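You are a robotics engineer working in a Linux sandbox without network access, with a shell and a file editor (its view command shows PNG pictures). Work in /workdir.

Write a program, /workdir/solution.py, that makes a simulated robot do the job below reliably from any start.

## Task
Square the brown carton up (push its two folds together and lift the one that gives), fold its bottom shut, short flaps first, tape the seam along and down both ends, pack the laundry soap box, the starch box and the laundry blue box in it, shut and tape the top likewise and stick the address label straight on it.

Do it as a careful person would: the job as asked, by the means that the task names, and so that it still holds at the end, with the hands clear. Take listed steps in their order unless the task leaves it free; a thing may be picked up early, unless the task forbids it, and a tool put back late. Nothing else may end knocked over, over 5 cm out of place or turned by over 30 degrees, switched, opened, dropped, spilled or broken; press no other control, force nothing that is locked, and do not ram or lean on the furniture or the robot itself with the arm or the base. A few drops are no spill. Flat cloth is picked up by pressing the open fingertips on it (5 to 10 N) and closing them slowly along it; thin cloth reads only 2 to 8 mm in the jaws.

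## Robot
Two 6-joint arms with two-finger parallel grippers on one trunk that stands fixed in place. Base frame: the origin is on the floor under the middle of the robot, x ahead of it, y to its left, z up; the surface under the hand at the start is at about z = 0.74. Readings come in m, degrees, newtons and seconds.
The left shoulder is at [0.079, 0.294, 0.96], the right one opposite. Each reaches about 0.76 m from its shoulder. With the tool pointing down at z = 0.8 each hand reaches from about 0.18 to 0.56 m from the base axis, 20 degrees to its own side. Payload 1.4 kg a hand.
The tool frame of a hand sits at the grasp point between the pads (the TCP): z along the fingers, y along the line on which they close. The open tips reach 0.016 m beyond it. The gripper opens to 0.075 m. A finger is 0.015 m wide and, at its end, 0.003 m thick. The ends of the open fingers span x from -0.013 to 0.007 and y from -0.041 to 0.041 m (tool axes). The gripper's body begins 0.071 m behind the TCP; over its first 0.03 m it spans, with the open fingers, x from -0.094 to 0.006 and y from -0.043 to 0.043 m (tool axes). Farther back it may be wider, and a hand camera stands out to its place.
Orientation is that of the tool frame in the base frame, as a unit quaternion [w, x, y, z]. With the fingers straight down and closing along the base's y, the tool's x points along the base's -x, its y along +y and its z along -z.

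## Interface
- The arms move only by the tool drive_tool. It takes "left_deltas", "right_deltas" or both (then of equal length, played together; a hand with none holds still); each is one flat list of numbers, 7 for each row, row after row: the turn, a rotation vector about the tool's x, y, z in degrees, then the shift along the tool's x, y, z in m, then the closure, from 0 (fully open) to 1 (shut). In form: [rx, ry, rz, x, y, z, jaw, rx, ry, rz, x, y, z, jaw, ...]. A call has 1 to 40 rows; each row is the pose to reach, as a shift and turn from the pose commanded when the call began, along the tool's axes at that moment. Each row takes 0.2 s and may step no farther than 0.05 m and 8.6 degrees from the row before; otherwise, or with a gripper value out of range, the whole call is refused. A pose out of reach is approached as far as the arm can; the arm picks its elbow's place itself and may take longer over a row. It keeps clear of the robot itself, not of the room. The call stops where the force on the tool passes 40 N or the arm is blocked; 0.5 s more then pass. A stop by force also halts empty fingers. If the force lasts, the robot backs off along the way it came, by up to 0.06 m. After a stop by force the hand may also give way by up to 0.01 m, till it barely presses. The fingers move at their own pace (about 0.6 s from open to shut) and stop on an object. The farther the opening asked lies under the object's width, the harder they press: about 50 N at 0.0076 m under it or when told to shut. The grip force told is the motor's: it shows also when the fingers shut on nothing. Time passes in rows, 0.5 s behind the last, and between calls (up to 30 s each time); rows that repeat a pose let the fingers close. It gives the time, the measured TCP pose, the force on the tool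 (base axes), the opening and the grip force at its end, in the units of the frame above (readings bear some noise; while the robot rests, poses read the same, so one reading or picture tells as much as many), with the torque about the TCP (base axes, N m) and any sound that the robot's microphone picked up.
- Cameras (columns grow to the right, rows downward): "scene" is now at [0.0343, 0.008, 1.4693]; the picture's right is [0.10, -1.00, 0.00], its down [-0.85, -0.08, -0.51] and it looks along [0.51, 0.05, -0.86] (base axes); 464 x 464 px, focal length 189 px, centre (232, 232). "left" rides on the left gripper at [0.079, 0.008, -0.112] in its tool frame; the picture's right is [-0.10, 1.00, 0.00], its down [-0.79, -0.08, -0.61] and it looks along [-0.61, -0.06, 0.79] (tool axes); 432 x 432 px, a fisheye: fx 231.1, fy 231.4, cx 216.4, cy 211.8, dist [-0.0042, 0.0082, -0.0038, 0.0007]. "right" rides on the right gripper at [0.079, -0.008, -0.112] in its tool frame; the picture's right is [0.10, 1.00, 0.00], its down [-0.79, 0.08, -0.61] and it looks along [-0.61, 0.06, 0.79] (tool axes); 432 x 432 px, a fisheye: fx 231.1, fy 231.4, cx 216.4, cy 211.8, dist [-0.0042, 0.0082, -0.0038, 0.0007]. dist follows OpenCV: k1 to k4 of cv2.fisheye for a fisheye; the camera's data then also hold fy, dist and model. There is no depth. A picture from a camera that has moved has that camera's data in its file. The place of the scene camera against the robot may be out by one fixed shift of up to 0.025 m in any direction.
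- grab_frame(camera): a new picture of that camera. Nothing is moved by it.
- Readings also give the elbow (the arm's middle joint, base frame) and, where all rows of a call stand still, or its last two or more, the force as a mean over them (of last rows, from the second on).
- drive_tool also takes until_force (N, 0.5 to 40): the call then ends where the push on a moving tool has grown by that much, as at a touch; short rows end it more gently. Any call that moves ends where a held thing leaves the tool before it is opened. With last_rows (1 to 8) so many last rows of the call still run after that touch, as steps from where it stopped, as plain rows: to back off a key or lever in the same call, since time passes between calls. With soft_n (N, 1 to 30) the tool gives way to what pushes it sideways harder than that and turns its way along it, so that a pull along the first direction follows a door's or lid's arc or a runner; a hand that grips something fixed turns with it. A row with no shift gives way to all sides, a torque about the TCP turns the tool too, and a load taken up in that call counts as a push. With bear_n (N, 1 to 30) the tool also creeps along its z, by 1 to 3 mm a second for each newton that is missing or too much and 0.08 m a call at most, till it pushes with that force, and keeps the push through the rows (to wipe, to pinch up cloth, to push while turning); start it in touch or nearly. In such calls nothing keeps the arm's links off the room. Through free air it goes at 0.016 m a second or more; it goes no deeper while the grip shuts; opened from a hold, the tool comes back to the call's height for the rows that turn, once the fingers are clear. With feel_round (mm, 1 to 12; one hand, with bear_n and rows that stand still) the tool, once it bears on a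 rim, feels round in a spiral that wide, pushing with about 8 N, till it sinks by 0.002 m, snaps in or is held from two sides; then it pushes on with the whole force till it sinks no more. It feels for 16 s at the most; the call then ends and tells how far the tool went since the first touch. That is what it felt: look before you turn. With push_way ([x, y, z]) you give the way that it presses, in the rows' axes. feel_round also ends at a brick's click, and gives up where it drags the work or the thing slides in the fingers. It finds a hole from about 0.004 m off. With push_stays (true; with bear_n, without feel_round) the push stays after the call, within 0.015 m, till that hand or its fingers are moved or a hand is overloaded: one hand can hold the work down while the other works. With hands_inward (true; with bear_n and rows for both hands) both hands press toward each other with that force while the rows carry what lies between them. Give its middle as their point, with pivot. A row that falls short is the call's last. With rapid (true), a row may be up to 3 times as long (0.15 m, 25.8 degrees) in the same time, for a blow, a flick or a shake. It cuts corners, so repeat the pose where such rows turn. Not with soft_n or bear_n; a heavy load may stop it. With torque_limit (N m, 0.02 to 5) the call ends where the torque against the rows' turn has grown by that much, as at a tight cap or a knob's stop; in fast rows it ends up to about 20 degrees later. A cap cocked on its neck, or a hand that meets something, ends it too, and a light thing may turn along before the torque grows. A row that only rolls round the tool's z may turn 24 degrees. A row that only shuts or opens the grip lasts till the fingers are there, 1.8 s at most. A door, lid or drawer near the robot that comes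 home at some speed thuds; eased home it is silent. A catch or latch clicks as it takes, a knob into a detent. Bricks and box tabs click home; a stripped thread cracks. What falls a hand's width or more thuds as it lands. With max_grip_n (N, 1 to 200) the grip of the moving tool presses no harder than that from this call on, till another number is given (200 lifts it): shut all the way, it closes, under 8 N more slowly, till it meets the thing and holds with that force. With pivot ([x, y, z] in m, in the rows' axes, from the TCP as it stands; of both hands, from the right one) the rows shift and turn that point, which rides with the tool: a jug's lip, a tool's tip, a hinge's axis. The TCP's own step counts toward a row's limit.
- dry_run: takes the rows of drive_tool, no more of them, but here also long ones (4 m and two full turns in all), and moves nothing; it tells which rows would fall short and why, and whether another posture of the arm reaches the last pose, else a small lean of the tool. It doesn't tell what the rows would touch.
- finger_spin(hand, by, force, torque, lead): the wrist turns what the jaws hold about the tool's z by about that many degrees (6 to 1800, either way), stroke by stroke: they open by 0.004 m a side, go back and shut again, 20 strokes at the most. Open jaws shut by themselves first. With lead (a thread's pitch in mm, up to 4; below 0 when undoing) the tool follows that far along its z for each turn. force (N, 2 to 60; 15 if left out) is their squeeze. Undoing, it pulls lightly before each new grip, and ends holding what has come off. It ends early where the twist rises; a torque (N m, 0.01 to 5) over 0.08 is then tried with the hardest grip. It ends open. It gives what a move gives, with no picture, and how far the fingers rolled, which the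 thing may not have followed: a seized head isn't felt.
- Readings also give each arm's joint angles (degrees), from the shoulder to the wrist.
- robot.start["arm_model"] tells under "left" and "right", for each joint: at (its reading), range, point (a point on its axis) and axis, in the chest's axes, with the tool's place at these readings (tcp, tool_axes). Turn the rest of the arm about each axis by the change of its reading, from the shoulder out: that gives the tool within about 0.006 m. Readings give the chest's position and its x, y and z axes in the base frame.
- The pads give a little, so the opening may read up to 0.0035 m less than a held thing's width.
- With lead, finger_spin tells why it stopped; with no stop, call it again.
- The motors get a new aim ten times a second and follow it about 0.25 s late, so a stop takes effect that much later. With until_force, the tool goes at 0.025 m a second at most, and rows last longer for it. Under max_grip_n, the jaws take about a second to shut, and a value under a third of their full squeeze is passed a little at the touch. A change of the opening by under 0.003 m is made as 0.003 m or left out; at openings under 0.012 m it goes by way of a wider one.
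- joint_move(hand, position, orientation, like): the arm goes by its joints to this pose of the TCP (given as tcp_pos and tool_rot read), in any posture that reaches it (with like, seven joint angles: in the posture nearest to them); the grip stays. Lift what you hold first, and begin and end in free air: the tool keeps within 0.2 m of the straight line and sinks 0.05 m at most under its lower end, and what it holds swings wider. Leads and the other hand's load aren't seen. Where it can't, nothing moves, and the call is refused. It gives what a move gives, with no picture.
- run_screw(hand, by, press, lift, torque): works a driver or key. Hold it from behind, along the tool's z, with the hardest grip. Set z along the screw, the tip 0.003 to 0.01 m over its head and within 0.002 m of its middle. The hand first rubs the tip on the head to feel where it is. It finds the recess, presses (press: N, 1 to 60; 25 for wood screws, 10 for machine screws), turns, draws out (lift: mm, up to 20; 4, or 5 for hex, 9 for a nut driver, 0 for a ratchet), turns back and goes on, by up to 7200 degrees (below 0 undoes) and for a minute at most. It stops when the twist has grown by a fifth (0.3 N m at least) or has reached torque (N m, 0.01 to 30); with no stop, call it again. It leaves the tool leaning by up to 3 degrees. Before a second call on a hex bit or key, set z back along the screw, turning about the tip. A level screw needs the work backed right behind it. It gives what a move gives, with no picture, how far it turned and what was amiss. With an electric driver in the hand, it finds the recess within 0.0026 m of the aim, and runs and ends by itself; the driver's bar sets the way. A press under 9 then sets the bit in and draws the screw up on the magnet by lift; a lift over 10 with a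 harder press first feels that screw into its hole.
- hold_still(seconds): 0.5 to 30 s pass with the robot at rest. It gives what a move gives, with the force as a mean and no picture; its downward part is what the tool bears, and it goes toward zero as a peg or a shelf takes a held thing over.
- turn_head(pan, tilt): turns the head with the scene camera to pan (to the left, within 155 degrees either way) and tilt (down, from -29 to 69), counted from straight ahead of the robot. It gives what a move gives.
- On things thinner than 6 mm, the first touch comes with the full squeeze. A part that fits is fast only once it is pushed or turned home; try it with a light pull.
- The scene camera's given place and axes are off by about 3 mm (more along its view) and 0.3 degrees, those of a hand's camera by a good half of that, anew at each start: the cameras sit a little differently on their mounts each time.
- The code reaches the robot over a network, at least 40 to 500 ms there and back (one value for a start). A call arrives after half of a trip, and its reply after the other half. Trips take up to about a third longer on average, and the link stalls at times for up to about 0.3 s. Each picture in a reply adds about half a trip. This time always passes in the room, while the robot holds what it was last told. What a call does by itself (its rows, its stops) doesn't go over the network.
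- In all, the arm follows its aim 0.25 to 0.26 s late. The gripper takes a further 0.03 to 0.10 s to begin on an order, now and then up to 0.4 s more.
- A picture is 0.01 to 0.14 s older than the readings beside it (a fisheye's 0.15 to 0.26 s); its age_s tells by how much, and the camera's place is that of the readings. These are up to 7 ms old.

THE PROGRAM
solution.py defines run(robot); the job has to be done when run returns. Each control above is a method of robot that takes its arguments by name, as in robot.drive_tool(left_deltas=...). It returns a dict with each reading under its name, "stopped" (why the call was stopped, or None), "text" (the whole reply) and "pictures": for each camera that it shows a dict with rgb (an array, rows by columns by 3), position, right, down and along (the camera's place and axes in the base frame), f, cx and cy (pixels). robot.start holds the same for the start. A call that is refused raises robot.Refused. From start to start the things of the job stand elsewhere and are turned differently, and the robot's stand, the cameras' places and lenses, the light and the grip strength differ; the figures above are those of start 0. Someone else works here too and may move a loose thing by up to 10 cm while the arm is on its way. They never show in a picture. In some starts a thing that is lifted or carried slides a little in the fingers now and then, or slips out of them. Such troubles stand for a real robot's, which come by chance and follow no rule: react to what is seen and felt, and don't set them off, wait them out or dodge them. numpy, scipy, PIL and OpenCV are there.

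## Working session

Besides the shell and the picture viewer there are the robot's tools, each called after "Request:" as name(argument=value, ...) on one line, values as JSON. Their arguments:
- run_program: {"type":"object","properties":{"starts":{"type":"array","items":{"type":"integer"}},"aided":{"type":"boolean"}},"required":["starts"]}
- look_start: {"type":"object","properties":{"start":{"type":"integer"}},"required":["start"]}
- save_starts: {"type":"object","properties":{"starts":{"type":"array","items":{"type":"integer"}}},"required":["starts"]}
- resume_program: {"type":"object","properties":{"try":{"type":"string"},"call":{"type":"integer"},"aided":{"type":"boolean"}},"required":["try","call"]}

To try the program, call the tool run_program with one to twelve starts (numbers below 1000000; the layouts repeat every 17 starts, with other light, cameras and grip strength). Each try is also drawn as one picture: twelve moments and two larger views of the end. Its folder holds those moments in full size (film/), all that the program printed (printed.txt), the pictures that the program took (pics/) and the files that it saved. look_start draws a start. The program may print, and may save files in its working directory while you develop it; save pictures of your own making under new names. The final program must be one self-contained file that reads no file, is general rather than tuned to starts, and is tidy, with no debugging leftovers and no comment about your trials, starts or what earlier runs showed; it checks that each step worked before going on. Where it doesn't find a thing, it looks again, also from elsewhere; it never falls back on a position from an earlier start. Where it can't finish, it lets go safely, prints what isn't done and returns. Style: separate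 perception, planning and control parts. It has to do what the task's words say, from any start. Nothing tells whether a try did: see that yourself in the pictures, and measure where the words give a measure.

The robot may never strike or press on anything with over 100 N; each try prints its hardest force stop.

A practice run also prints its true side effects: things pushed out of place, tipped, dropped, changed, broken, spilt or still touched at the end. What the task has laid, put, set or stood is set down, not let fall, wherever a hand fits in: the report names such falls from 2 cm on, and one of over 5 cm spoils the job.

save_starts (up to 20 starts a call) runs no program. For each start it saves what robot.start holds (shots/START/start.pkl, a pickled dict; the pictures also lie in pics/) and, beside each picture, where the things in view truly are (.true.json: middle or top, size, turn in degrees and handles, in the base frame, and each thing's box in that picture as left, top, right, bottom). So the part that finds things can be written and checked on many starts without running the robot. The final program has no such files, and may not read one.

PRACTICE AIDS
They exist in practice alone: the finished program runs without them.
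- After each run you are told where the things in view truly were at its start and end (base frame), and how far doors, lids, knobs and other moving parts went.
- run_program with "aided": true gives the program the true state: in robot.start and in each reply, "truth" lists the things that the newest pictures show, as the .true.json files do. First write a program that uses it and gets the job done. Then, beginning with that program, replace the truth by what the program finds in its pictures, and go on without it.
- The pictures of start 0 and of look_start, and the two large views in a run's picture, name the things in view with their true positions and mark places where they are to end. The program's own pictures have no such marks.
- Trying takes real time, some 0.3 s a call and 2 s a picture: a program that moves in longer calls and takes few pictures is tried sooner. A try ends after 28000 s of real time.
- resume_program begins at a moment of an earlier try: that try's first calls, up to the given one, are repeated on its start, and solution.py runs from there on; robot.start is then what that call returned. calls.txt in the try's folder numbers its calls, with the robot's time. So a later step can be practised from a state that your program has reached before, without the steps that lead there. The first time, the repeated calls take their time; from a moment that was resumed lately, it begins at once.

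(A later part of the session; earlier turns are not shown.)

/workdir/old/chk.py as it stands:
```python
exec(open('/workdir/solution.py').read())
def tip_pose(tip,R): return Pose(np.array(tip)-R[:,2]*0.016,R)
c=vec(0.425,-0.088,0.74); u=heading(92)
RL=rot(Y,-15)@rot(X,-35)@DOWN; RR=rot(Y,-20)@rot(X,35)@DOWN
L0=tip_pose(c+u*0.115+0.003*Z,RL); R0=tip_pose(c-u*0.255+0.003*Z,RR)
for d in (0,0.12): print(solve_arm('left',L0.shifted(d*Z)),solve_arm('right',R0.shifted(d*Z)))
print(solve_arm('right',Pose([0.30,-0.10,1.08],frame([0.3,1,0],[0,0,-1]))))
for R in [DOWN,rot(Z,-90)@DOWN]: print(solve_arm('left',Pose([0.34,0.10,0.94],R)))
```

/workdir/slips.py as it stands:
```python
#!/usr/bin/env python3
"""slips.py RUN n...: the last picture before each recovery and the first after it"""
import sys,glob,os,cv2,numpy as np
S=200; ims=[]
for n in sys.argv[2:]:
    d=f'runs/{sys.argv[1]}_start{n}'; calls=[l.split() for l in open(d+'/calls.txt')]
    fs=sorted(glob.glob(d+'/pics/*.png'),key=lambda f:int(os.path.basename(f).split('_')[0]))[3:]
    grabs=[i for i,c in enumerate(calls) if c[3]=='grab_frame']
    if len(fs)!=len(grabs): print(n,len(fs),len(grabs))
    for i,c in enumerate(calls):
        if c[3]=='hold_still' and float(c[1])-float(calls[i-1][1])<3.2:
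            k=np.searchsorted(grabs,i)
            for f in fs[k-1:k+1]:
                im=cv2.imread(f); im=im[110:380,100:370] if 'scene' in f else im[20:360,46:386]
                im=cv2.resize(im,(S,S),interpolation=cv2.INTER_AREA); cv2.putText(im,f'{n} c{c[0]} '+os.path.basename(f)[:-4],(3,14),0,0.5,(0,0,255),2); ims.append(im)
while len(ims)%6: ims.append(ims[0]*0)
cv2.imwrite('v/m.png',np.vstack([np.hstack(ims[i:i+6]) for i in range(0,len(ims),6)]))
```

Request:
run_program(starts=[123,124,125,126,127,128,129,130,131,132,133,134], aided=false)

```text
start 123: the program ran to its end; ended at 1309 s after 671 calls; force stops 0; side effects: none; picture: runs/118_start123/film.png
truly, at the start (base frame, m): brown carton middle [0.47, -0.187, 0.742], turned -85.0 degrees; laundry soap box middle [0.387, 0.256, 0.755], turned -7.0 degrees; brown carton inside top [0.428, -0.191, 0.813], turned -85.0 degrees; starch box middle [0.484, 0.056, 0.758], turned 106.0 degrees; laundry blue box middle [0.477, -0.032, 0.757], turned 16.0 degrees; address label middle [0.588, 0.15, 0.815], turned -97.0 degrees; brown carton left bottom flap middle [0.388, -0.165, 0.748], turned to 0.0 degrees (shut 90.0, open 0.0); brown carton front bottom flap middle [0.387, -0.195, 0.742], turned to 0.0 degrees (shut 90.0, open 0.0); brown carton left wall middle [0.467, -0.157, 0.748], turned to 2.0 degrees (shut 90.0, open 0.0); brown carton back bottom flap middle [0.4, -0.334, 0.751], turned to 0.0 degrees (shut 90.0, open 0.0); brown carton left top flap middle [0.547, -0.149, 0.748], turned to 0.0 degrees (shut 90.0, open 0.0); brown carton back wall middle [0.484, -0.326, 0.751], turned to 178.0 degrees (shut 90.0, open 0.0); label feeder middle [0.614, 0.147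, 0.777], turned -97.0 degrees; brown carton back top flap middle [0.567, -0.318, 0.751], turned to 0.0 degrees (shut 90.0, open 0.0)
truly, at the end (base frame, m): brown carton middle [0.472, -0.104, 0.79], turned -51.0 degrees; brown carton inside top [0.416, -0.149, 0.748], turned -51.0 degrees; address label middle [0.431, -0.137, 0.84], turned -142.0 degrees
truly, parts that move: brown carton left bottom flap turns from 90 (shut) to 0 (open) degrees: 0 at the start, 0 to 138.9 on the way, 89.7 at the end; brown carton front bottom flap turns from 90 (shut) to 0 (open) degrees: 0 at the start, -1.1 to 90.4 on the way, 90 at the end; brown carton left wall turns from 90 (shut) to 0 (open) degrees: 2 at the start, 2 to 120.5 on the way, 87.2 at the end; brown carton back bottom flap turns from 90 (shut) to 0 (open) degrees: 0 at the start, -16.7 to 90.4 on the way, 90 at the end; brown carton left top flap turns from 90 (shut) to 0 (open) degrees: 0 at the start, 0 to 134 on the way, 90 at the end; brown carton back wall turns from 90 (shut) to 0 (open) degrees: 178 at the start, 59.5 to 178 on the way, 92.8 at the end; brown carton back top flap turns from 90 (shut) to 0 (open) degrees: 0 at the start, -1.5 to 90.4 on the way, 90.1 at the end; brown carton front top flap turns from 90 (shut) to 0 (open) degrees: 0 at the start, -20.9 to 90.4 on the way, 90.3 at the end
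Mishap: the laundry blue box is not where it should be
Mishap: the laundry blue box is not where it should be
Mishap: the laundry blue box is not where it should be
Mishap: a move was stopped in row 6 (right hand): the held thing left the tool; the commanded pose is now the measured one
Mishap: a move was stopped in row 4 (right hand): the held thing left the tool; the commanded pose is now the measured one
Mishap: a move was stopped in row 6 (right hand): the held thing left the tool; the commanded pose is now the measured one
Mishap: a move was stopped in row 6 (right hand): the held thing left the tool; the commanded pose is now the measured one
The label covers 106% of its size on the carton and is 0.0 degrees off straight.
The carton is packed, taped and labelled.

start 124: the program ran to its end; ended at 1102 s after 601 calls; force stops 0; side effects: none; picture: runs/118_start124/film.png
truly, at the start (base frame, m): brown carton middle [0.431, -0.103, 0.742], turned -56.0 degrees; laundry soap box middle [0.341, 0.11, 0.755], turned -89.0 degrees; brown carton inside top [0.396, -0.127, 0.813], turned -56.0 degrees; starch box middle [0.489, 0.152, 0.758], turned 89.0 degrees; laundry blue box middle [0.408, 0.132, 0.757], turned -81.0 degrees; address label middle [0.597, 0.08, 0.815], turned -90.0 degrees; brown carton left bottom flap middle [0.347, -0.123, 0.748], turned to 0.0 degrees (shut 90.0, open 0.0); brown carton front bottom flap middle [0.361, -0.15, 0.742], turned to 0.0 degrees (shut 90.0, open 0.0); brown carton left wall middle [0.414, -0.078, 0.748], turned to 2.0 degrees (shut 90.0, open 0.0); brown carton back bottom flap middle [0.438, -0.266, 0.751], turned to 0.0 degrees (shut 90.0, open 0.0); brown carton left top flap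 middle [0.481, -0.034, 0.748], turned to 0.0 degrees (shut 90.0, open 0.0); brown carton front top flap middle [0.5, -0.057, 0.742], turned to 0.0 degrees (shut 90.0, open 0.0); brown carton back wall middle [0.508, -0.22, 0.751], turned to 178.0 degrees (shut 90.0, open 0.0); brown carton back top flap middle [0.578, -0.173, 0.751], turned to 0.0 degrees (shut 90.0, open 0.0); label feeder middle [0.623, 0.08, 0.777], turned -90.0 degrees
truly, at the end (base frame, m): brown carton middle [0.473, -0.112, 0.79], turned -53.0 degrees; brown carton inside top [0.415, -0.155, 0.748], turned -53.0 degrees; address label middle [0.43, -0.144, 0.84], turned -144.0 degrees
truly, parts that move: brown carton left bottom flap turns from 90 (shut) to 0 (open) degrees: 0 at the start, 0 to 139.5 on the way, 89.7 at the end; brown carton front bottom flap turns from 90 (shut) to 0 (open) degrees: 0 at the start, -1.5 to 90.4 on the way, 90 at the end; brown carton left wall turns from 90 (shut) to 0 (open) degrees: 2 at the start, 2 to 135 on the way, 88.6 at the end; brown carton back bottom flap turns from 90 (shut) to 0 (open) degrees: 0 at the start, -19.5 to 90.3 on the way, 90 at the end; brown carton left top flap turns from 90 (shut) to 0 (open) degrees: 0 at the start, 0 to 126.8 on the way, 90 at the end; brown carton front top flap turns from 90 (shut) to 0 (open) degrees: 0 at the start, -20.3 to 90.3 on the way, 90.3 at the end; brown carton back wall turns from 90 (shut) to 0 (open) degrees: 178 at the start, 45 to 178 on the way, 91.4 at the end; brown carton back top flap turns from 90 (shut) to 0 (open) degrees: 0 at the start, -0.4 to 90.4 on the way, 90.1 at the end
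Mishap: no hand can pack the starch box
Mishap: the starch box is not where it should be
The label covers 104% of its size on the carton and is 0.0 degrees off straight.
The carton is packed, taped and labelled.

start 125: the program ran to its end; ended at 1193 s after 641 calls; force stops 0; side effects: none; picture: runs/118_start125/film.png
truly, at the start (base frame, m): laundry soap box middle [0.31, -0.007, 0.755], turned -36.0 degrees; brown carton inside top [0.486, -0.144, 0.813], turned -125.0 degrees; starch box middle [0.46, 0.056, 0.758], turned -74.0 degrees; laundry blue box middle [0.33, 0.202, 0.757], turned 34.0 degrees; address label middle [0.566, 0.073, 0.815], turned -90.0 degrees; brown carton back bottom flap middle [0.372, -0.235, 0.751], turned to 0.0 degrees (shut 90.0, open 0.0); brown carton right bottom flap middle [0.358, -0.262, 0.744], turned to -0.0 degrees (shut 90.0, open 0.0); brown carton front bottom flap middle [0.452, -0.12, 0.742], turned to 0.0 degrees (shut 90.0, open 0.0); brown carton left bottom flap middle [0.472, -0.098, 0.748], turned to 0.0 degrees (shut 90.0, open 0.0); brown carton back wall middle [0.441, -0.283, 0.751], turned to 178.0 degrees (shut 90.0, open 0.0); label feeder middle [0.592, 0.073, 0.777], turned -90.0 degrees; brown carton left wall middle [0.538, -0.143, 0.748], turned to 2.0 degrees (shut 90.0, open 0.0); brown carton back top flap middle [0.51, -0.331, 0.751], turned to 0.0 degrees (shut 90.0, open 0.0); brown carton left top flap middle [0.603, -0.189, 0.748], turned to 0.0 degrees (shut 90.0, open 0.0)
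truly, at the end (base frame, m): brown carton middle [0.381, -0.225, 0.79], turned 128.0 degrees; brown carton inside top [0.438, -0.18, 0.748], turned 128.0 degrees; address label middle [0.421, -0.197, 0.841], turned -143.0 degrees; blue tape gun middle [0.445, -0.555, 0.769], turned 6.0 degrees; brown carton front top flap middle [0.409, -0.203, 0.838], turned to 90.2 degrees (shut 90.0, open 0.0)
truly, parts that move: brown carton back bottom flap turns from 90 (shut) to 0 (open) degrees: 0 at the start, -16.6 to 90.4 on the way, 90 at the end; brown carton right bottom flap turns from 90 (shut) to 0 (open) degrees: -0 at the start, -1.5 to 144 on the way, 89.7 at the end; brown carton front bottom flap turns from 90 (shut) to 0 (open) degrees: 0 at the start, -7.2 to 90.4 on the way, 90 at the end; brown carton left bottom flap turns from 90 (shut) to 0 (open) degrees: 0 at the start, 0 to 140 on the way, 89.7 at the end; brown carton back wall turns from 90 (shut) to 0 (open) degrees: 178 at the start, 57.8 to 178 on the way, 92.4 at the end; brown carton left wall turns from 90 (shut) to 0 (open) degrees: 2 at the start, 2 to 122.2 on the way, 87.6 at the end; brown carton back top flap turns from 90 (shut) to 0 (open) degrees: 0 at the start, -19.3 to 90.4 on the way, 90.2 at the end; brown carton left top flap turns from 90 (shut) to 0 (open) degrees: 0 at the start, -0.3 to 131.8 on the way, 89.9 at the end
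Mishap: a move was stopped in row 7 (right hand): the held thing left the tool; the commanded pose is now the measured one
Mishap: something is in the way of the left hand
Mishap: a move was stopped in row 5 (left hand): the held thing left the tool; the commanded pose is now the measured one
Mishap: a move was stopped in row 5 (left hand): the held thing left the tool; the commanded pose is now the measured one
Mishap: a move was stopped in row 11 (right hand): the held thing left the tool; the commanded pose is now the measured one
The label covers 104% of its size on the carton and is 0.8 degrees off straight.
The carton is packed, taped and labelled.

start 126: the program ran to its end; ended at 1004 s after 553 calls; force stops 0; side effects: none; picture: runs/118_start126/film.png
truly, at the start (base frame, m): brown carton middle [0.397, -0.125, 0.742], turned -75.0 degrees; laundry soap box middle [0.339, 0.067, 0.755], turned 33.0 degrees; brown carton inside top [0.357, -0.136, 0.813], turned -75.0 degrees; starch box middle [0.447, 0.081, 0.758], turned 113.0 degrees; laundry blue box middle [0.377, 0.215, 0.757], turned -156.0 degrees; address label middle [0.559, 0.081, 0.815], turned -119.0 degrees; brown carton front bottom flap middle [0.316, -0.147, 0.742], turned to 0.0 degrees (shut 90.0, open 0.0); brown carton back bottom flap middle [0.352, -0.282, 0.751], turned to 0.0 degrees (shut 90.0, open 0.0); brown carton left bottom flap middle [0.312, -0.117, 0.748], turned to 0.0 degrees (shut 90.0, open 0.0); brown carton back wall middle [0.433, -0.26, 0.751], turned to 178.0 degrees (shut 90.0, open 0.0); brown carton left wall middle [0.389, -0.096, 0.748], turned to 2.0 degrees (shut 90.0, open 0.0); brown carton front top flap middle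 [0.478, -0.103, 0.742], turned to 0.0 degrees (shut 90.0, open 0.0); brown carton left top flap middle [0.467, -0.075, 0.748], turned to 0.0 degrees (shut 90.0, open 0.0); brown carton back top flap middle [0.514, -0.239, 0.751], turned to 0.0 degrees (shut 90.0, open 0.0); blue tape gun middle [0.438, -0.503, 0.769], turned 5.0 degrees; label feeder middle [0.581, 0.068, 0.777], turned -119.0 degrees
truly, at the end (base frame, m): brown carton middle [0.451, -0.098, 0.79], turned -53.0 degrees; brown carton inside top [0.394, -0.141, 0.748], turned -53.0 degrees; address label middle [0.41, -0.129, 0.84], turned -144.0 degrees; blue tape gun middle [0.438, -0.505, 0.769], turned 5.0 degrees; brown carton back wall middle [0.338, -0.187, 0.79], turned to 91.8 degrees (shut 90.0, open 0.0)
truly, parts that move: brown carton front bottom flap turns from 90 (shut) to 0 (open) degrees: 0 at the start, -1.5 to 90.4 on the way, 90 at the end; brown carton back bottom flap turns from 90 (shut) to 0 (open) degrees: 0 at the start, -30.5 to 90.4 on the way, 90 at the end; brown carton left bottom flap turns from 90 (shut) to 0 (open) degrees: 0 at the start, 0 to 143.4 on the way, 89.7 at the end; brown carton back wall turns from 90 (shut) to 0 (open) degrees: 178 at the start, 45 to 178 on the way, 91.8 at the end; brown carton left wall turns from 90 (shut) to 0 (open) degrees: 2 at the start, 2 to 135 on the way, 88.2 at the end; brown carton front top flap turns from 90 (shut) to 0 (open) degrees: 0 at the start, -21.7 to 90.4 on the way, 90.3 at the end; brown carton left top flap turns from 90 (shut) to 0 (open) degrees: 0 at the start, 0 to 128.6 on the way, 90 at the end; brown carton back top flap turns from 90 (shut) to 0 (open) degrees: 0 at the start, -0.5 to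 90.4 on the way, 90.1 at the end
Mishap: the laundry soap box is not where it should be
The label covers 104% of its size on the carton and is 0.7 degrees off straight.
The carton is packed, taped and labelled.

start 127: the program ran to its end; ended at 997 s after 565 calls; force stops 0; side effects: none; picture: runs/118_start127/film.png
truly, at the start (base frame, m): brown carton middle [0.44, -0.169, 0.742], turned -70.0 degrees; laundry soap box middle [0.411, 0.012, 0.755], turned -26.0 degrees; brown carton inside top [0.4, -0.183, 0.813], turned -70.0 degrees; starch box middle [0.353, 0.116, 0.758], turned 15.0 degrees; laundry blue box middle [0.467, 0.197, 0.757], turned -88.0 degrees; address label middle [0.598, 0.075, 0.815], turned -120.0 degrees; brown carton left bottom flap middle [0.354, -0.168, 0.748], turned to 0.0 degrees (shut 90.0, open 0.0); brown carton front bottom flap middle [0.361, -0.197, 0.742], turned to 0.0 degrees (shut 90.0, open 0.0); brown carton left wall middle [0.43, -0.141, 0.748], turned to 2.0 degrees (shut 90.0, open 0.0); brown carton left top flap middle [0.505, -0.113, 0.748], turned to 0.0 degrees (shut 90.0, open 0.0); brown carton back bottom flap middle [0.409, -0.329, 0.751], turned to 0.0 degrees (shut 90.0, open 0.0); brown carton front top flap middle [0.519, -0.14, 0.742], turned to 0.0 degrees (shut 90.0, open 0.0); brown carton back wall middle [0.488, -0.3, 0.751], turned to 178.0 degrees (shut 90.0, open 0.0); brown carton back top flap middle [0.566, -0.272, 0.751], turned to 0.0 degrees (shut 90.0, open 0.0); label feeder middle [0.621, 0.062, 0.777], turned -120.0 degrees
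truly, at the end (base frame, m): brown carton middle [0.487, -0.065, 0.79], turned -52.0 degrees; brown carton inside top [0.43, -0.109, 0.748], turned -52.0 degrees; address label middle [0.446, -0.095, 0.84], turned -142.0 degrees
truly, parts that move: brown carton left bottom flap turns from 90 (shut) to 0 (open) degrees: 0 at the start, 0 to 143.8 on the way, 89.7 at the end; brown carton front bottom flap turns from 90 (shut) to 0 (open) degrees: 0 at the start, -1.5 to 90.4 on the way, 90 at the end; brown carton left wall turns from 90 (shut) to 0 (open) degrees: 2 at the start, 2 to 135 on the way, 87.2 at the end; brown carton left top flap turns from 90 (shut) to 0 (open) degrees: 0 at the start, 0 to 132 on the way, 90 at the end; brown carton back bottom flap turns from 90 (shut) to 0 (open) degrees: 0 at the start, -20.6 to 90.4 on the way, 90 at the end; brown carton front top flap turns from 90 (shut) to 0 (open) degrees: 0 at the start, -19.8 to 90.4 on the way, 90.3 at the end; brown carton back wall turns from 90 (shut) to 0 (open) degrees: 178 at the start, 45 to 178 on the way, 92.8 at the end; brown carton back top flap turns from 90 (shut) to 0 (open) degrees: 0 at the start, -1.5 to 90.4 on the way, 90.1 at the end
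The label covers 106% of its size on the carton and is 0.0 degrees off straight.
The carton is packed, taped and labelled.

start 128: the program ran to its end; ended at 1054 s after 549 calls; force stops 0; side effects: none; picture: runs/118_start128/film.png
truly, at the start (base frame, m): brown carton middle [0.389, -0.046, 0.742], turned -104.0 degrees; laundry soap box middle [0.346, 0.198, 0.755], turned -71.0 degrees; brown carton inside top [0.348, -0.036, 0.813], turned -104.0 degrees; starch box middle [0.322, 0.378, 0.758], turned -30.0 degrees; laundry blue box middle [0.469, 0.107, 0.757], turned -4.0 degrees; address label middle [0.52, 0.222, 0.815], turned -98.0 degrees; brown carton back bottom flap middle [0.275, -0.162, 0.751], turned to 0.0 degrees (shut 90.0, open 0.0); brown carton back wall middle [0.356, -0.182, 0.751], turned to 178.0 degrees (shut 90.0, open 0.0); brown carton front bottom flap middle [0.308, -0.026, 0.742], turned to 0.0 degrees (shut 90.0, open 0.0); brown carton left bottom flap middle [0.319, 0.002, 0.748], turned to 0.0 degrees (shut 90.0, open 0.0); brown carton left wall middle [0.396, -0.017, 0.748], turned to 2.0 degrees (shut 90.0, open 0.0); brown carton back top flap middle [0.438, -0.202, 0.751], turned to 0.0 degrees (shut 90.0, open 0.0); brown carton front top flap middle [0.471, -0.066, 0.742], turned to 0.0 degrees (shut 90.0, open 0.0); brown carton left top flap middle [0.474, -0.035, 0.748], turned to 0.0 degrees (shut 90.0, open 0.0); blue tape gun middle [0.388, -0.403, 0.769], turned 5.0 degrees; leaflet middle [0.682, -0.115, 0.873], turned -95.0 degrees
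truly, at the end (base frame, m): brown carton middle [0.358, -0.223, 0.79], turned 129.0 degrees; brown carton inside top [0.414, -0.178, 0.748], turned 129.0 degrees; address label middle [0.398, -0.19, 0.84], turned -141.0 degrees; blue tape gun middle [0.395, -0.406, 0.769], turned 6.0 degrees; brown carton front top flap middle [0.386, -0.2, 0.838], turned to 90.3 degrees (shut 90.0, open 0.0)
truly, parts that move: brown carton back bottom flap turns from 90 (shut) to 0 (open) degrees: 0 at the start, -16.9 to 90.4 on the way, 90 at the end; brown carton back wall turns from 90 (shut) to 0 (open) degrees: 178 at the start, 45 to 178 on the way, 92.8 at the end; brown carton front bottom flap turns from 90 (shut) to 0 (open) degrees: 0 at the start, -1.5 to 90.3 on the way, 90 at the end; brown carton left bottom flap turns from 90 (shut) to 0 (open) degrees: 0 at the start, 0 to 141.9 on the way, 89.7 at the end; brown carton left wall turns from 90 (shut) to 0 (open) degrees: 2 at the start, 2 to 135 on the way, 87.2 at the end; brown carton back top flap turns from 90 (shut) to 0 (open) degrees: 0 at the start, -0.3 to 90.3 on the way, 90.2 at the end; brown carton front top flap turns from 90 (shut) to 0 (open) degrees: 0 at the start, -0.8 to 90.4 on the way, 90.3 at the end; brown carton left top flap turns from 90 (shut) to 0 (open) degrees: 0 at the start, -14.9 to 122.2 on the way, 89.9 at the end
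The label covers 105% of its size on the carton and is 0.0 degrees off straight.
The carton is packed, taped and labelled.

start 129: the program ran to its end; ended at 1071 s after 559 calls; force stops 0; side effects: none; picture: runs/118_start129/film.png
truly, at the start (base frame, m): brown carton middle [0.333, 0.02, 0.742], turned -66.0 degrees; laundry soap box middle [0.253, 0.214, 0.755], turned -147.0 degrees; brown carton inside top [0.294, 0.003, 0.813], turned -66.0 degrees; starch box middle [0.361, 0.224, 0.758], turned -14.0 degrees; laundry blue box middle [0.283, 0.36, 0.757], turned -176.0 degrees; address label middle [0.483, 0.223, 0.815], turned -53.0 degrees; brown carton left bottom flap middle [0.247, 0.015, 0.748], turned to 0.0 degrees (shut 90.0, open 0.0); brown carton front bottom flap middle [0.256, -0.015, 0.742], turned to 0.0 degrees (shut 90.0, open 0.0); brown carton left wall middle [0.32, 0.047, 0.748], turned to 2.0 degrees (shut 90.0, open 0.0); brown carton back bottom flap middle [0.314, -0.142, 0.751], turned to 0.0 degrees (shut 90.0, open 0.0); brown carton back wall middle [0.39, -0.107, 0.751], turned to 178.0 degrees (shut 90.0, open 0.0); brown carton left top flap middle [0.393, 0.08, 0.748], turned to 0.0 degrees (shut 90.0, open 0.0); brown carton front top flap middle [0.409, 0.055, 0.742], turned to 0.0 degrees (shut 90.0, open 0.0); label feeder middle [0.504, 0.239, 0.777], turned -53.0 degrees; brown carton back top flap middle [0.467, -0.073, 0.751], turned to 0.0 degrees (shut 90.0, open 0.0)
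truly, at the end (base frame, m): brown carton middle [0.477, -0.102, 0.79], turned -54.0 degrees; brown carton inside top [0.419, -0.145, 0.748], turned -54.0 degrees; address label middle [0.434, -0.135, 0.84], turned -146.0 degrees; blue tape gun middle [0.398, -0.41, 0.769], turned 5.0 degrees
truly, parts that move: brown carton left bottom flap turns from 90 (shut) to 0 (open) degrees: 0 at the start, 0 to 142.3 on the way, 89.7 at the end; brown carton front bottom flap turns from 90 (shut) to 0 (open) degrees: 0 at the start, -1.5 to 90.4 on the way, 90 at the end; brown carton left wall turns from 90 (shut) to 0 (open) degrees: 2 at the start, 2 to 135 on the way, 88.8 at the end; brown carton back bottom flap turns from 90 (shut) to 0 (open) degrees: 0 at the start, -30.3 to 90.4 on the way, 90 at the end; brown carton back wall turns from 90 (shut) to 0 (open) degrees: 178 at the start, 45 to 178 on the way, 91.2 at the end; brown carton left top flap turns from 90 (shut) to 0 (open) degrees: 0 at the start, 0 to 130.4 on the way, 90 at the end; brown carton front top flap turns from 90 (shut) to 0 (open) degrees: 0 at the start, -20.9 to 90.4 on the way, 90.3 at the end; brown carton back top flap turns from 90 (shut) to 0 (open) degrees: 0 at the start, -1.5 to 90.4 on the way, 90.1 at the end
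Mishap: a move was stopped in row 4 (left hand): the held thing left the tool; the commanded pose is now the measured one
The label covers 107% of its size on the carton and is 0.9 degrees off straight.
The carton is packed, taped and labelled.

start 130: the program ran to its end; ended at 1152 s after 583 calls; force stops 1, the hardest at 40 N; side effects: none; picture: runs/118_start130/film.png
truly, at the start (base frame, m): laundry soap box middle [0.473, 0.226, 0.755], turned 20.0 degrees; brown carton inside top [0.497, -0.076, 0.813], turned -130.0 degrees; starch box middle [0.391, 0.1, 0.758], turned 167.0 degrees; laundry blue box middle [0.365, 0.196, 0.757], turned -122.0 degrees; address label middle [0.636, 0.173, 0.815], turned -95.0 degrees; brown carton back bottom flap middle [0.375, -0.156, 0.751], turned to 0.0 degrees (shut 90.0, open 0.0); brown carton back wall middle [0.439, -0.21, 0.751], turned to 178.0 degrees (shut 90.0, open 0.0); brown carton front bottom flap middle [0.465, -0.049, 0.742], turned to 0.0 degrees (shut 90.0, open 0.0); brown carton left bottom flap middle [0.487, -0.028, 0.748], turned to 0.0 degrees (shut 90.0, open 0.0); brown carton back top flap middle [0.503, -0.264, 0.751], turned to 0.0 degrees (shut 90.0, open 0.0); brown carton left wall middle [0.548, -0.08, 0.748], turned to 2.0 degrees (shut 90.0, open 0.0); brown carton front top flap middle [0.593, -0.157, 0.742], turned to 0.0 degrees (shut 90.0, open 0.0); brown carton left top flap middle [0.609, -0.131, 0.748], turned to 0.0 degrees (shut 90.0, open 0.0); label feeder middle [0.662, 0.171, 0.777], turned -95.0 degrees
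truly, at the end (base frame, m): brown carton middle [0.422, -0.195, 0.79], turned 128.0 degrees; brown carton inside top [0.478, -0.151, 0.748], turned 128.0 degrees; address label middle [0.458, -0.164, 0.84], turned -142.0 degrees
truly, parts that move: brown carton back bottom flap turns from 90 (shut) to 0 (open) degrees: 0 at the start, -17.4 to 90.4 on the way, 90 at the end; brown carton back wall turns from 90 (shut) to 0 (open) degrees: 178 at the start, 45 to 178 on the way, 90.5 at the end; brown carton front bottom flap turns from 90 (shut) to 0 (open) degrees: 0 at the start, -1.5 to 90.3 on the way, 90 at the end; brown carton left bottom flap turns from 90 (shut) to 0 (open) degrees: 0 at the start, 0 to 140.4 on the way, 89.7 at the end; brown carton back top flap turns from 90 (shut) to 0 (open) degrees: 0 at the start, -20.5 to 90.4 on the way, 90.2 at the end; brown carton left wall turns from 90 (shut) to 0 (open) degrees: 2 at the start, 2 to 135 on the way, 89.5 at the end; brown carton front top flap turns from 90 (shut) to 0 (open) degrees: 0 at the start, 0 to 90.3 on the way, 90.2 at the end; brown carton left top flap turns from 90 (shut) to 0 (open) degrees: 0 at the start, 0 to 122 on the way, 89.8 at the end
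Mishap: a move was stopped in row 2 (right hand): the force on the tool passed its limit at 40 N (the readings are from after the stop); the commanded pose is now the measured one
The label covers 105% of its size on the carton and is 0.0 degrees off straight.
The carton is packed, taped and labelled.

start 131: the program ran to its end; ended at 1000 s after 562 calls; force stops 0; side effects: none; picture: runs/118_start131/film.png
truly, at the start (base frame, m): brown carton middle [0.47, -0.18, 0.742], turned -90.0 degrees; laundry soap box middle [0.326, 0.03, 0.755], turned -90.0 degrees; brown carton inside top [0.428, -0.18, 0.813], turned -90.0 degrees; starch box middle [0.353, 0.202, 0.758], turned 81.0 degrees; laundry blue box middle [0.465, 0.214, 0.757], turned -158.0 degrees; address label middle [0.58, 0.06, 0.815], turned -90.0 degrees; brown carton front bottom flap middle [0.386, -0.18, 0.742], turned to 0.0 degrees (shut 90.0, open 0.0); brown carton left bottom flap middle [0.39, -0.15, 0.748], turned to 0.0 degrees (shut 90.0, open 0.0); brown carton back bottom flap middle [0.386, -0.32, 0.751], turned to 0.0 degrees (shut 90.0, open 0.0); brown carton left wall middle [0.47, -0.15, 0.748], turned to 2.0 degrees (shut 90.0, open 0.0); brown carton back wall middle [0.47, -0.32, 0.751], turned to 178.0 degrees (shut 90.0, open 0.0); brown carton left top flap middle [0.55, -0.15, 0.748], turned to 0.0 degrees (shut 90.0, open 0.0); brown carton front top flap middle [0.554, -0.18, 0.742], turned to 0.0 degrees (shut 90.0, open 0.0); brown carton back top flap middle [0.554, -0.32, 0.751], turned to 0.0 degrees (shut 90.0, open 0.0); label feeder middle [0.606, 0.06, 0.777], turned -90.0 degrees; blue tape gun middle [0.488, -0.553, 0.769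], turned 5.0 degrees
truly, at the end (base frame, m): brown carton middle [0.478, -0.124, 0.79], turned -53.0 degrees; brown carton inside top [0.421, -0.167, 0.748], turned -53.0 degrees; address label middle [0.432, -0.155, 0.84], turned -144.0 degrees; brown carton back wall middle [0.368, -0.216, 0.79], turned to 92.8 degrees (shut 90.0, open 0.0)
truly, parts that move: brown carton front bottom flap turns from 90 (shut) to 0 (open) degrees: 0 at the start, -1.5 to 90.4 on the way, 90 at the end; brown carton left bottom flap turns from 90 (shut) to 0 (open) degrees: 0 at the start, 0 to 141.4 on the way, 89.7 at the end; brown carton back bottom flap turns from 90 (shut) to 0 (open) degrees: 0 at the start, -15.5 to 90.4 on the way, 90 at the end; brown carton left wall turns from 90 (shut) to 0 (open) degrees: 2 at the start, 2 to 122.4 on the way, 87.2 at the end; brown carton back wall turns from 90 (shut) to 0 (open) degrees: 178 at the start, 57.6 to 178 on the way, 92.8 at the end; brown carton left top flap turns from 90 (shut) to 0 (open) degrees: 0 at the start, 0 to 133.3 on the way, 90 at the end; brown carton front top flap turns from 90 (shut) to 0 (open) degrees: 0 at the start, -21 to 90.3 on the way, 90.3 at the end; brown carton back top flap turns from 90 (shut) to 0 (open) degrees: 0 at the start, -0.3 to 90.4 on the way, 90.1 at the end
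Mishap: a move was stopped in row 7 (right hand): the held thing left the tool; the commanded pose is now the measured one
Mishap: the starch box is not where it should be
The label covers 104% of its size on the carton and is 1.7 degrees off straight.
The carton is packed, taped and labelled.

start 132: the program ran to its end; ended at 1014 s after 564 calls; force stops 0; side effects: none; picture: runs/118_start132/film.png
truly, at the start (base frame, m): brown carton middle [0.493, -0.137, 0.742], turned -77.0 degrees; laundry soap box middle [0.449, 0.066, 0.755], turned 2.0 degrees; brown carton inside top [0.452, -0.147, 0.813], turned -77.0 degrees; starch box middle [0.368, 0.193, 0.758], turned 167.0 degrees; laundry blue box middle [0.5, 0.289, 0.757], turned -77.0 degrees; address label middle [0.566, 0.174, 0.815], turned -89.0 degrees; brown carton left bottom flap middle [0.408, -0.126, 0.748], turned to 0.0 degrees (shut 90.0, open 0.0); brown carton front bottom flap middle [0.411, -0.157, 0.742], turned to 0.0 degrees (shut 90.0, open 0.0); brown carton left wall middle [0.486, -0.108, 0.748], turned to 2.0 degrees (shut 90.0, open 0.0); brown carton back bottom flap middle [0.444, -0.293, 0.751], turned to 0.0 degrees (shut 90.0, open 0.0); brown carton left top flap middle [0.564, -0.089, 0.748], turned to 0.0 degrees (shut 90.0, open 0.0); brown carton front top flap middle [0.574, -0.118, 0.742], turned to 0.0 degrees (shut 90.0, open 0.0); brown carton back wall middle [0.525, -0.273, 0.751], turned to 178.0 degrees (shut 90.0, open 0.0); brown carton back top flap middle [0.607, -0.254, 0.751], turned to 0.0 degrees (shut 90.0, open 0.0)
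truly, at the end (base frame, m): brown carton middle [0.498, -0.105, 0.79], turned -52.0 degrees; brown carton inside top [0.441, -0.149, 0.748], turned -52.0 degrees; address label middle [0.455, -0.143, 0.84], turned -144.0 degrees
truly, parts that move: brown carton left bottom flap turns from 90 (shut) to 0 (open) degrees: 0 at the start, 0 to 143.4 on the way, 89.7 at the end; brown carton front bottom flap turns from 90 (shut) to 0 (open) degrees: 0 at the start, -1.5 to 90.4 on the way, 90 at the end; brown carton left wall turns from 90 (shut) to 0 (open) degrees: 2 at the start, 2 to 135 on the way, 87.2 at the end; brown carton back bottom flap turns from 90 (shut) to 0 (open) degrees: 0 at the start, -17.3 to 90.3 on the way, 90 at the end; brown carton left top flap turns from 90 (shut) to 0 (open) degrees: 0 at the start, 0 to 133 on the way, 90 at the end; brown carton front top flap turns from 90 (shut) to 0 (open) degrees: 0 at the start, -21.4 to 90.4 on the way, 90.3 at the end; brown carton back wall turns from 90 (shut) to 0 (open) degrees: 178 at the start, 45 to 178 on the way, 92.8 at the end; brown carton back top flap turns from 90 (shut) to 0 (open) degrees: 0 at the start, -0.9 to 90.3 on the way, 90 at the end
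Mishap: a move was stopped in row 5 (left hand): the held thing left the tool; the commanded pose is now the measured one
The label covers 107% of its size on the carton and is 1.1 degrees off straight.
The carton is packed, taped and labelled.

start 133: the program ran to its end; ended at 1102 s after 626 calls; force stops 0; side effects: none; picture: runs/118_start133/film.png
truly, at the start (base frame, m): brown carton middle [0.337, -0.164, 0.742], turned -75.0 degrees; laundry soap box middle [0.468, 0.249, 0.755], turned -4.0 degrees; brown carton inside top [0.296, -0.175, 0.813], turned -75.0 degrees; starch box middle [0.333, 0.058, 0.758], turned 55.0 degrees; laundry blue box middle [0.322, 0.25, 0.757], turned -122.0 degrees; address label middle [0.505, 0.065, 0.815], turned -85.0 degrees; brown carton left bottom flap middle [0.252, -0.156, 0.748], turned to 0.0 degrees (shut 90.0, open 0.0); brown carton left wall middle [0.329, -0.135, 0.748], turned to 2.0 degrees (shut 90.0, open 0.0); brown carton front bottom flap middle [0.256, -0.186, 0.742], turned to 0.0 degrees (shut 90.0, open 0.0); brown carton left top flap middle [0.406, -0.114, 0.748], turned to 0.0 degrees (shut 90.0, open 0.0); label feeder middle [0.531, 0.067, 0.777], turned -85.0 degrees; brown carton front top flap middle [0.418, -0.142, 0.742], turned to 0.0 degrees (shut 90.0, open 0.0); brown carton back bottom flap middle [0.292, -0.321, 0.751], turned to 0.0 degrees (shut 90.0, open 0.0); brown carton back wall middle [0.373, -0.299, 0.751], turned to 178.0 degrees (shut 90.0, open 0.0); brown carton back top flap middle [0.454, -0.278, 0.751], turned to 0.0 degrees (shut 90.0, open 0.0); blue tape gun middle [0.438, -0.503, 0.769], turned 5.0 degrees
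truly, at the end (base frame, m): brown carton middle [0.462, -0.141, 0.79], turned -54.0 degrees; brown carton inside top [0.404, -0.184, 0.748], turned -54.0 degrees; address label middle [0.418, -0.177, 0.841], turned -145.0 degrees; blue tape gun middle [0.443, -0.505, 0.769], turned 5.0 degrees; brown carton back wall middle [0.35, -0.232, 0.79], turned to 92.8 degrees (shut 90.0, open 0.0); brown carton back top flap middle [0.379, -0.21, 0.838], turned to 90.1 degrees (shut 90.0, open 0.0)
truly, parts that move: brown carton left bottom flap turns from 90 (shut) to 0 (open) degrees: 0 at the start, 0 to 141.3 on the way, 89.7 at the end; brown carton left wall turns from 90 (shut) to 0 (open) degrees: 2 at the start, 2 to 135 on the way, 87.2 at the end; brown carton front bottom flap turns from 90 (shut) to 0 (open) degrees: 0 at the start, -1.5 to 90.4 on the way, 90 at the end; brown carton left top flap turns from 90 (shut) to 0 (open) degrees: 0 at the start, 0 to 127.7 on the way, 90 at the end; brown carton front top flap turns from 90 (shut) to 0 (open) degrees: 0 at the start, -17.4 to 90.4 on the way, 90.3 at the end; brown carton back bottom flap turns from 90 (shut) to 0 (open) degrees: 0 at the start, -19 to 90.4 on the way, 90 at the end; brown carton back wall turns from 90 (shut) to 0 (open) degrees: 178 at the start, 45 to 178 on the way, 92.8 at the end; brown carton back top flap turns from 90 (shut) to 0 (open) degrees: 0 at the start, -0.7 to 90.4 on the way, 90.1 at the end
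Mishap: a move was stopped in row 11 (right hand): the held thing left the tool; the commanded pose is now the measured one
The label covers 106% of its size on the carton and is 1.1 degrees off straight.
The carton is packed, taped and labelled.

start 134: the program ran to its end; ended at 1336 s after 609 calls; force stops 0; side effects: none; picture: runs/118_start134/film.png
truly, at the start (base frame, m): laundry soap box middle [0.426, -0.081, 0.755], turned 23.0 degrees; brown carton inside top [0.489, -0.224, 0.813], turned -125.0 degrees; starch box middle [0.534, 0.229, 0.758], turned 71.0 degrees; laundry blue box middle [0.406, 0.125, 0.757], turned -14.0 degrees; address label middle [0.58, 0.085, 0.815], turned -99.0 degrees; brown carton back bottom flap middle [0.375, -0.316, 0.751], turned to 0.0 degrees (shut 90.0, open 0.0); brown carton right bottom flap middle [0.361, -0.343, 0.744], turned to -0.0 degrees (shut 90.0, open 0.0); brown carton front bottom flap middle [0.454, -0.201, 0.742], turned to 0.0 degrees (shut 90.0, open 0.0); brown carton back wall middle [0.444, -0.363, 0.751], turned to 178.0 degrees (shut 90.0, open 0.0); brown carton left bottom flap middle [0.475, -0.178, 0.748], turned to 0.0 degrees (shut 90.0, open 0.0); brown carton left wall middle [0.54, -0.223, 0.748], turned to 2.0 degrees (shut 90.0, open 0.0); brown carton back top flap middle [0.513, -0.411, 0.751], turned to 0.0 degrees (shut 90.0, open 0.0); brown carton front top flap middle [0.592, -0.296, 0.742], turned to 0.0 degrees (shut 90.0, open 0.0); brown carton left top flap middle [0.606, -0.269, 0.748], turned to 0.0 degrees (shut 90.0, open 0.0); blue tape gun middle [0.538, -0.553, 0.769], turned 5.0 degrees
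truly, at the end (base frame, m): brown carton middle [0.402, -0.184, 0.79], turned 126.0 degrees; brown carton inside top [0.46, -0.142, 0.748], turned 126.0 degrees; address label middle [0.442, -0.15, 0.84], turned -142.0 degrees
truly, parts that move: brown carton back bottom flap turns from 90 (shut) to 0 (open) degrees: 0 at the start, -18.8 to 90.4 on the way, 90 at the end; brown carton right bottom flap turns from 90 (shut) to 0 (open) degrees: -0 at the start, -1.5 to 146.3 on the way, 89.7 at the end; brown carton front bottom flap turns from 90 (shut) to 0 (open) degrees: 0 at the start, -1.5 to 90.4 on the way, 90 at the end; brown carton back wall turns from 90 (shut) to 0 (open) degrees: 178 at the start, 45 to 178 on the way, 90.6 at the end; brown carton left bottom flap turns from 90 (shut) to 0 (open) degrees: 0 at the start, 0 to 144.5 on the way, 89.7 at the end; brown carton left wall turns from 90 (shut) to 0 (open) degrees: 2 at the start, 2 to 135 on the way, 89.4 at the end; brown carton back top flap turns from 90 (shut) to 0 (open) degrees: 0 at the start, -13.7 to 90.4 on the way, 90.2 at the end; brown carton front top flap turns from 90 (shut) to 0 (open) degrees: 0 at the start, -1.1 to 90.4 on the way, 90.3 at the end
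The label covers 103% of its size on the carton and is 2.3 degrees off straight.
The carton is packed, taped and labelled.
```

```bash
cd /workdir; N="123 124 125 126 127 128 129 130 131 132 133 134"; S=200 python3 chk.py 118 $N >/dev/null; cp v/m.png v/tape.png; S=240 python3 chk2.py 118 $N >/dev/null; S=240 python3 chk3.py 118 $N; python3 slips.py 118 $N; cp v/m.png v/slips.png
```

```text
(no output)
```

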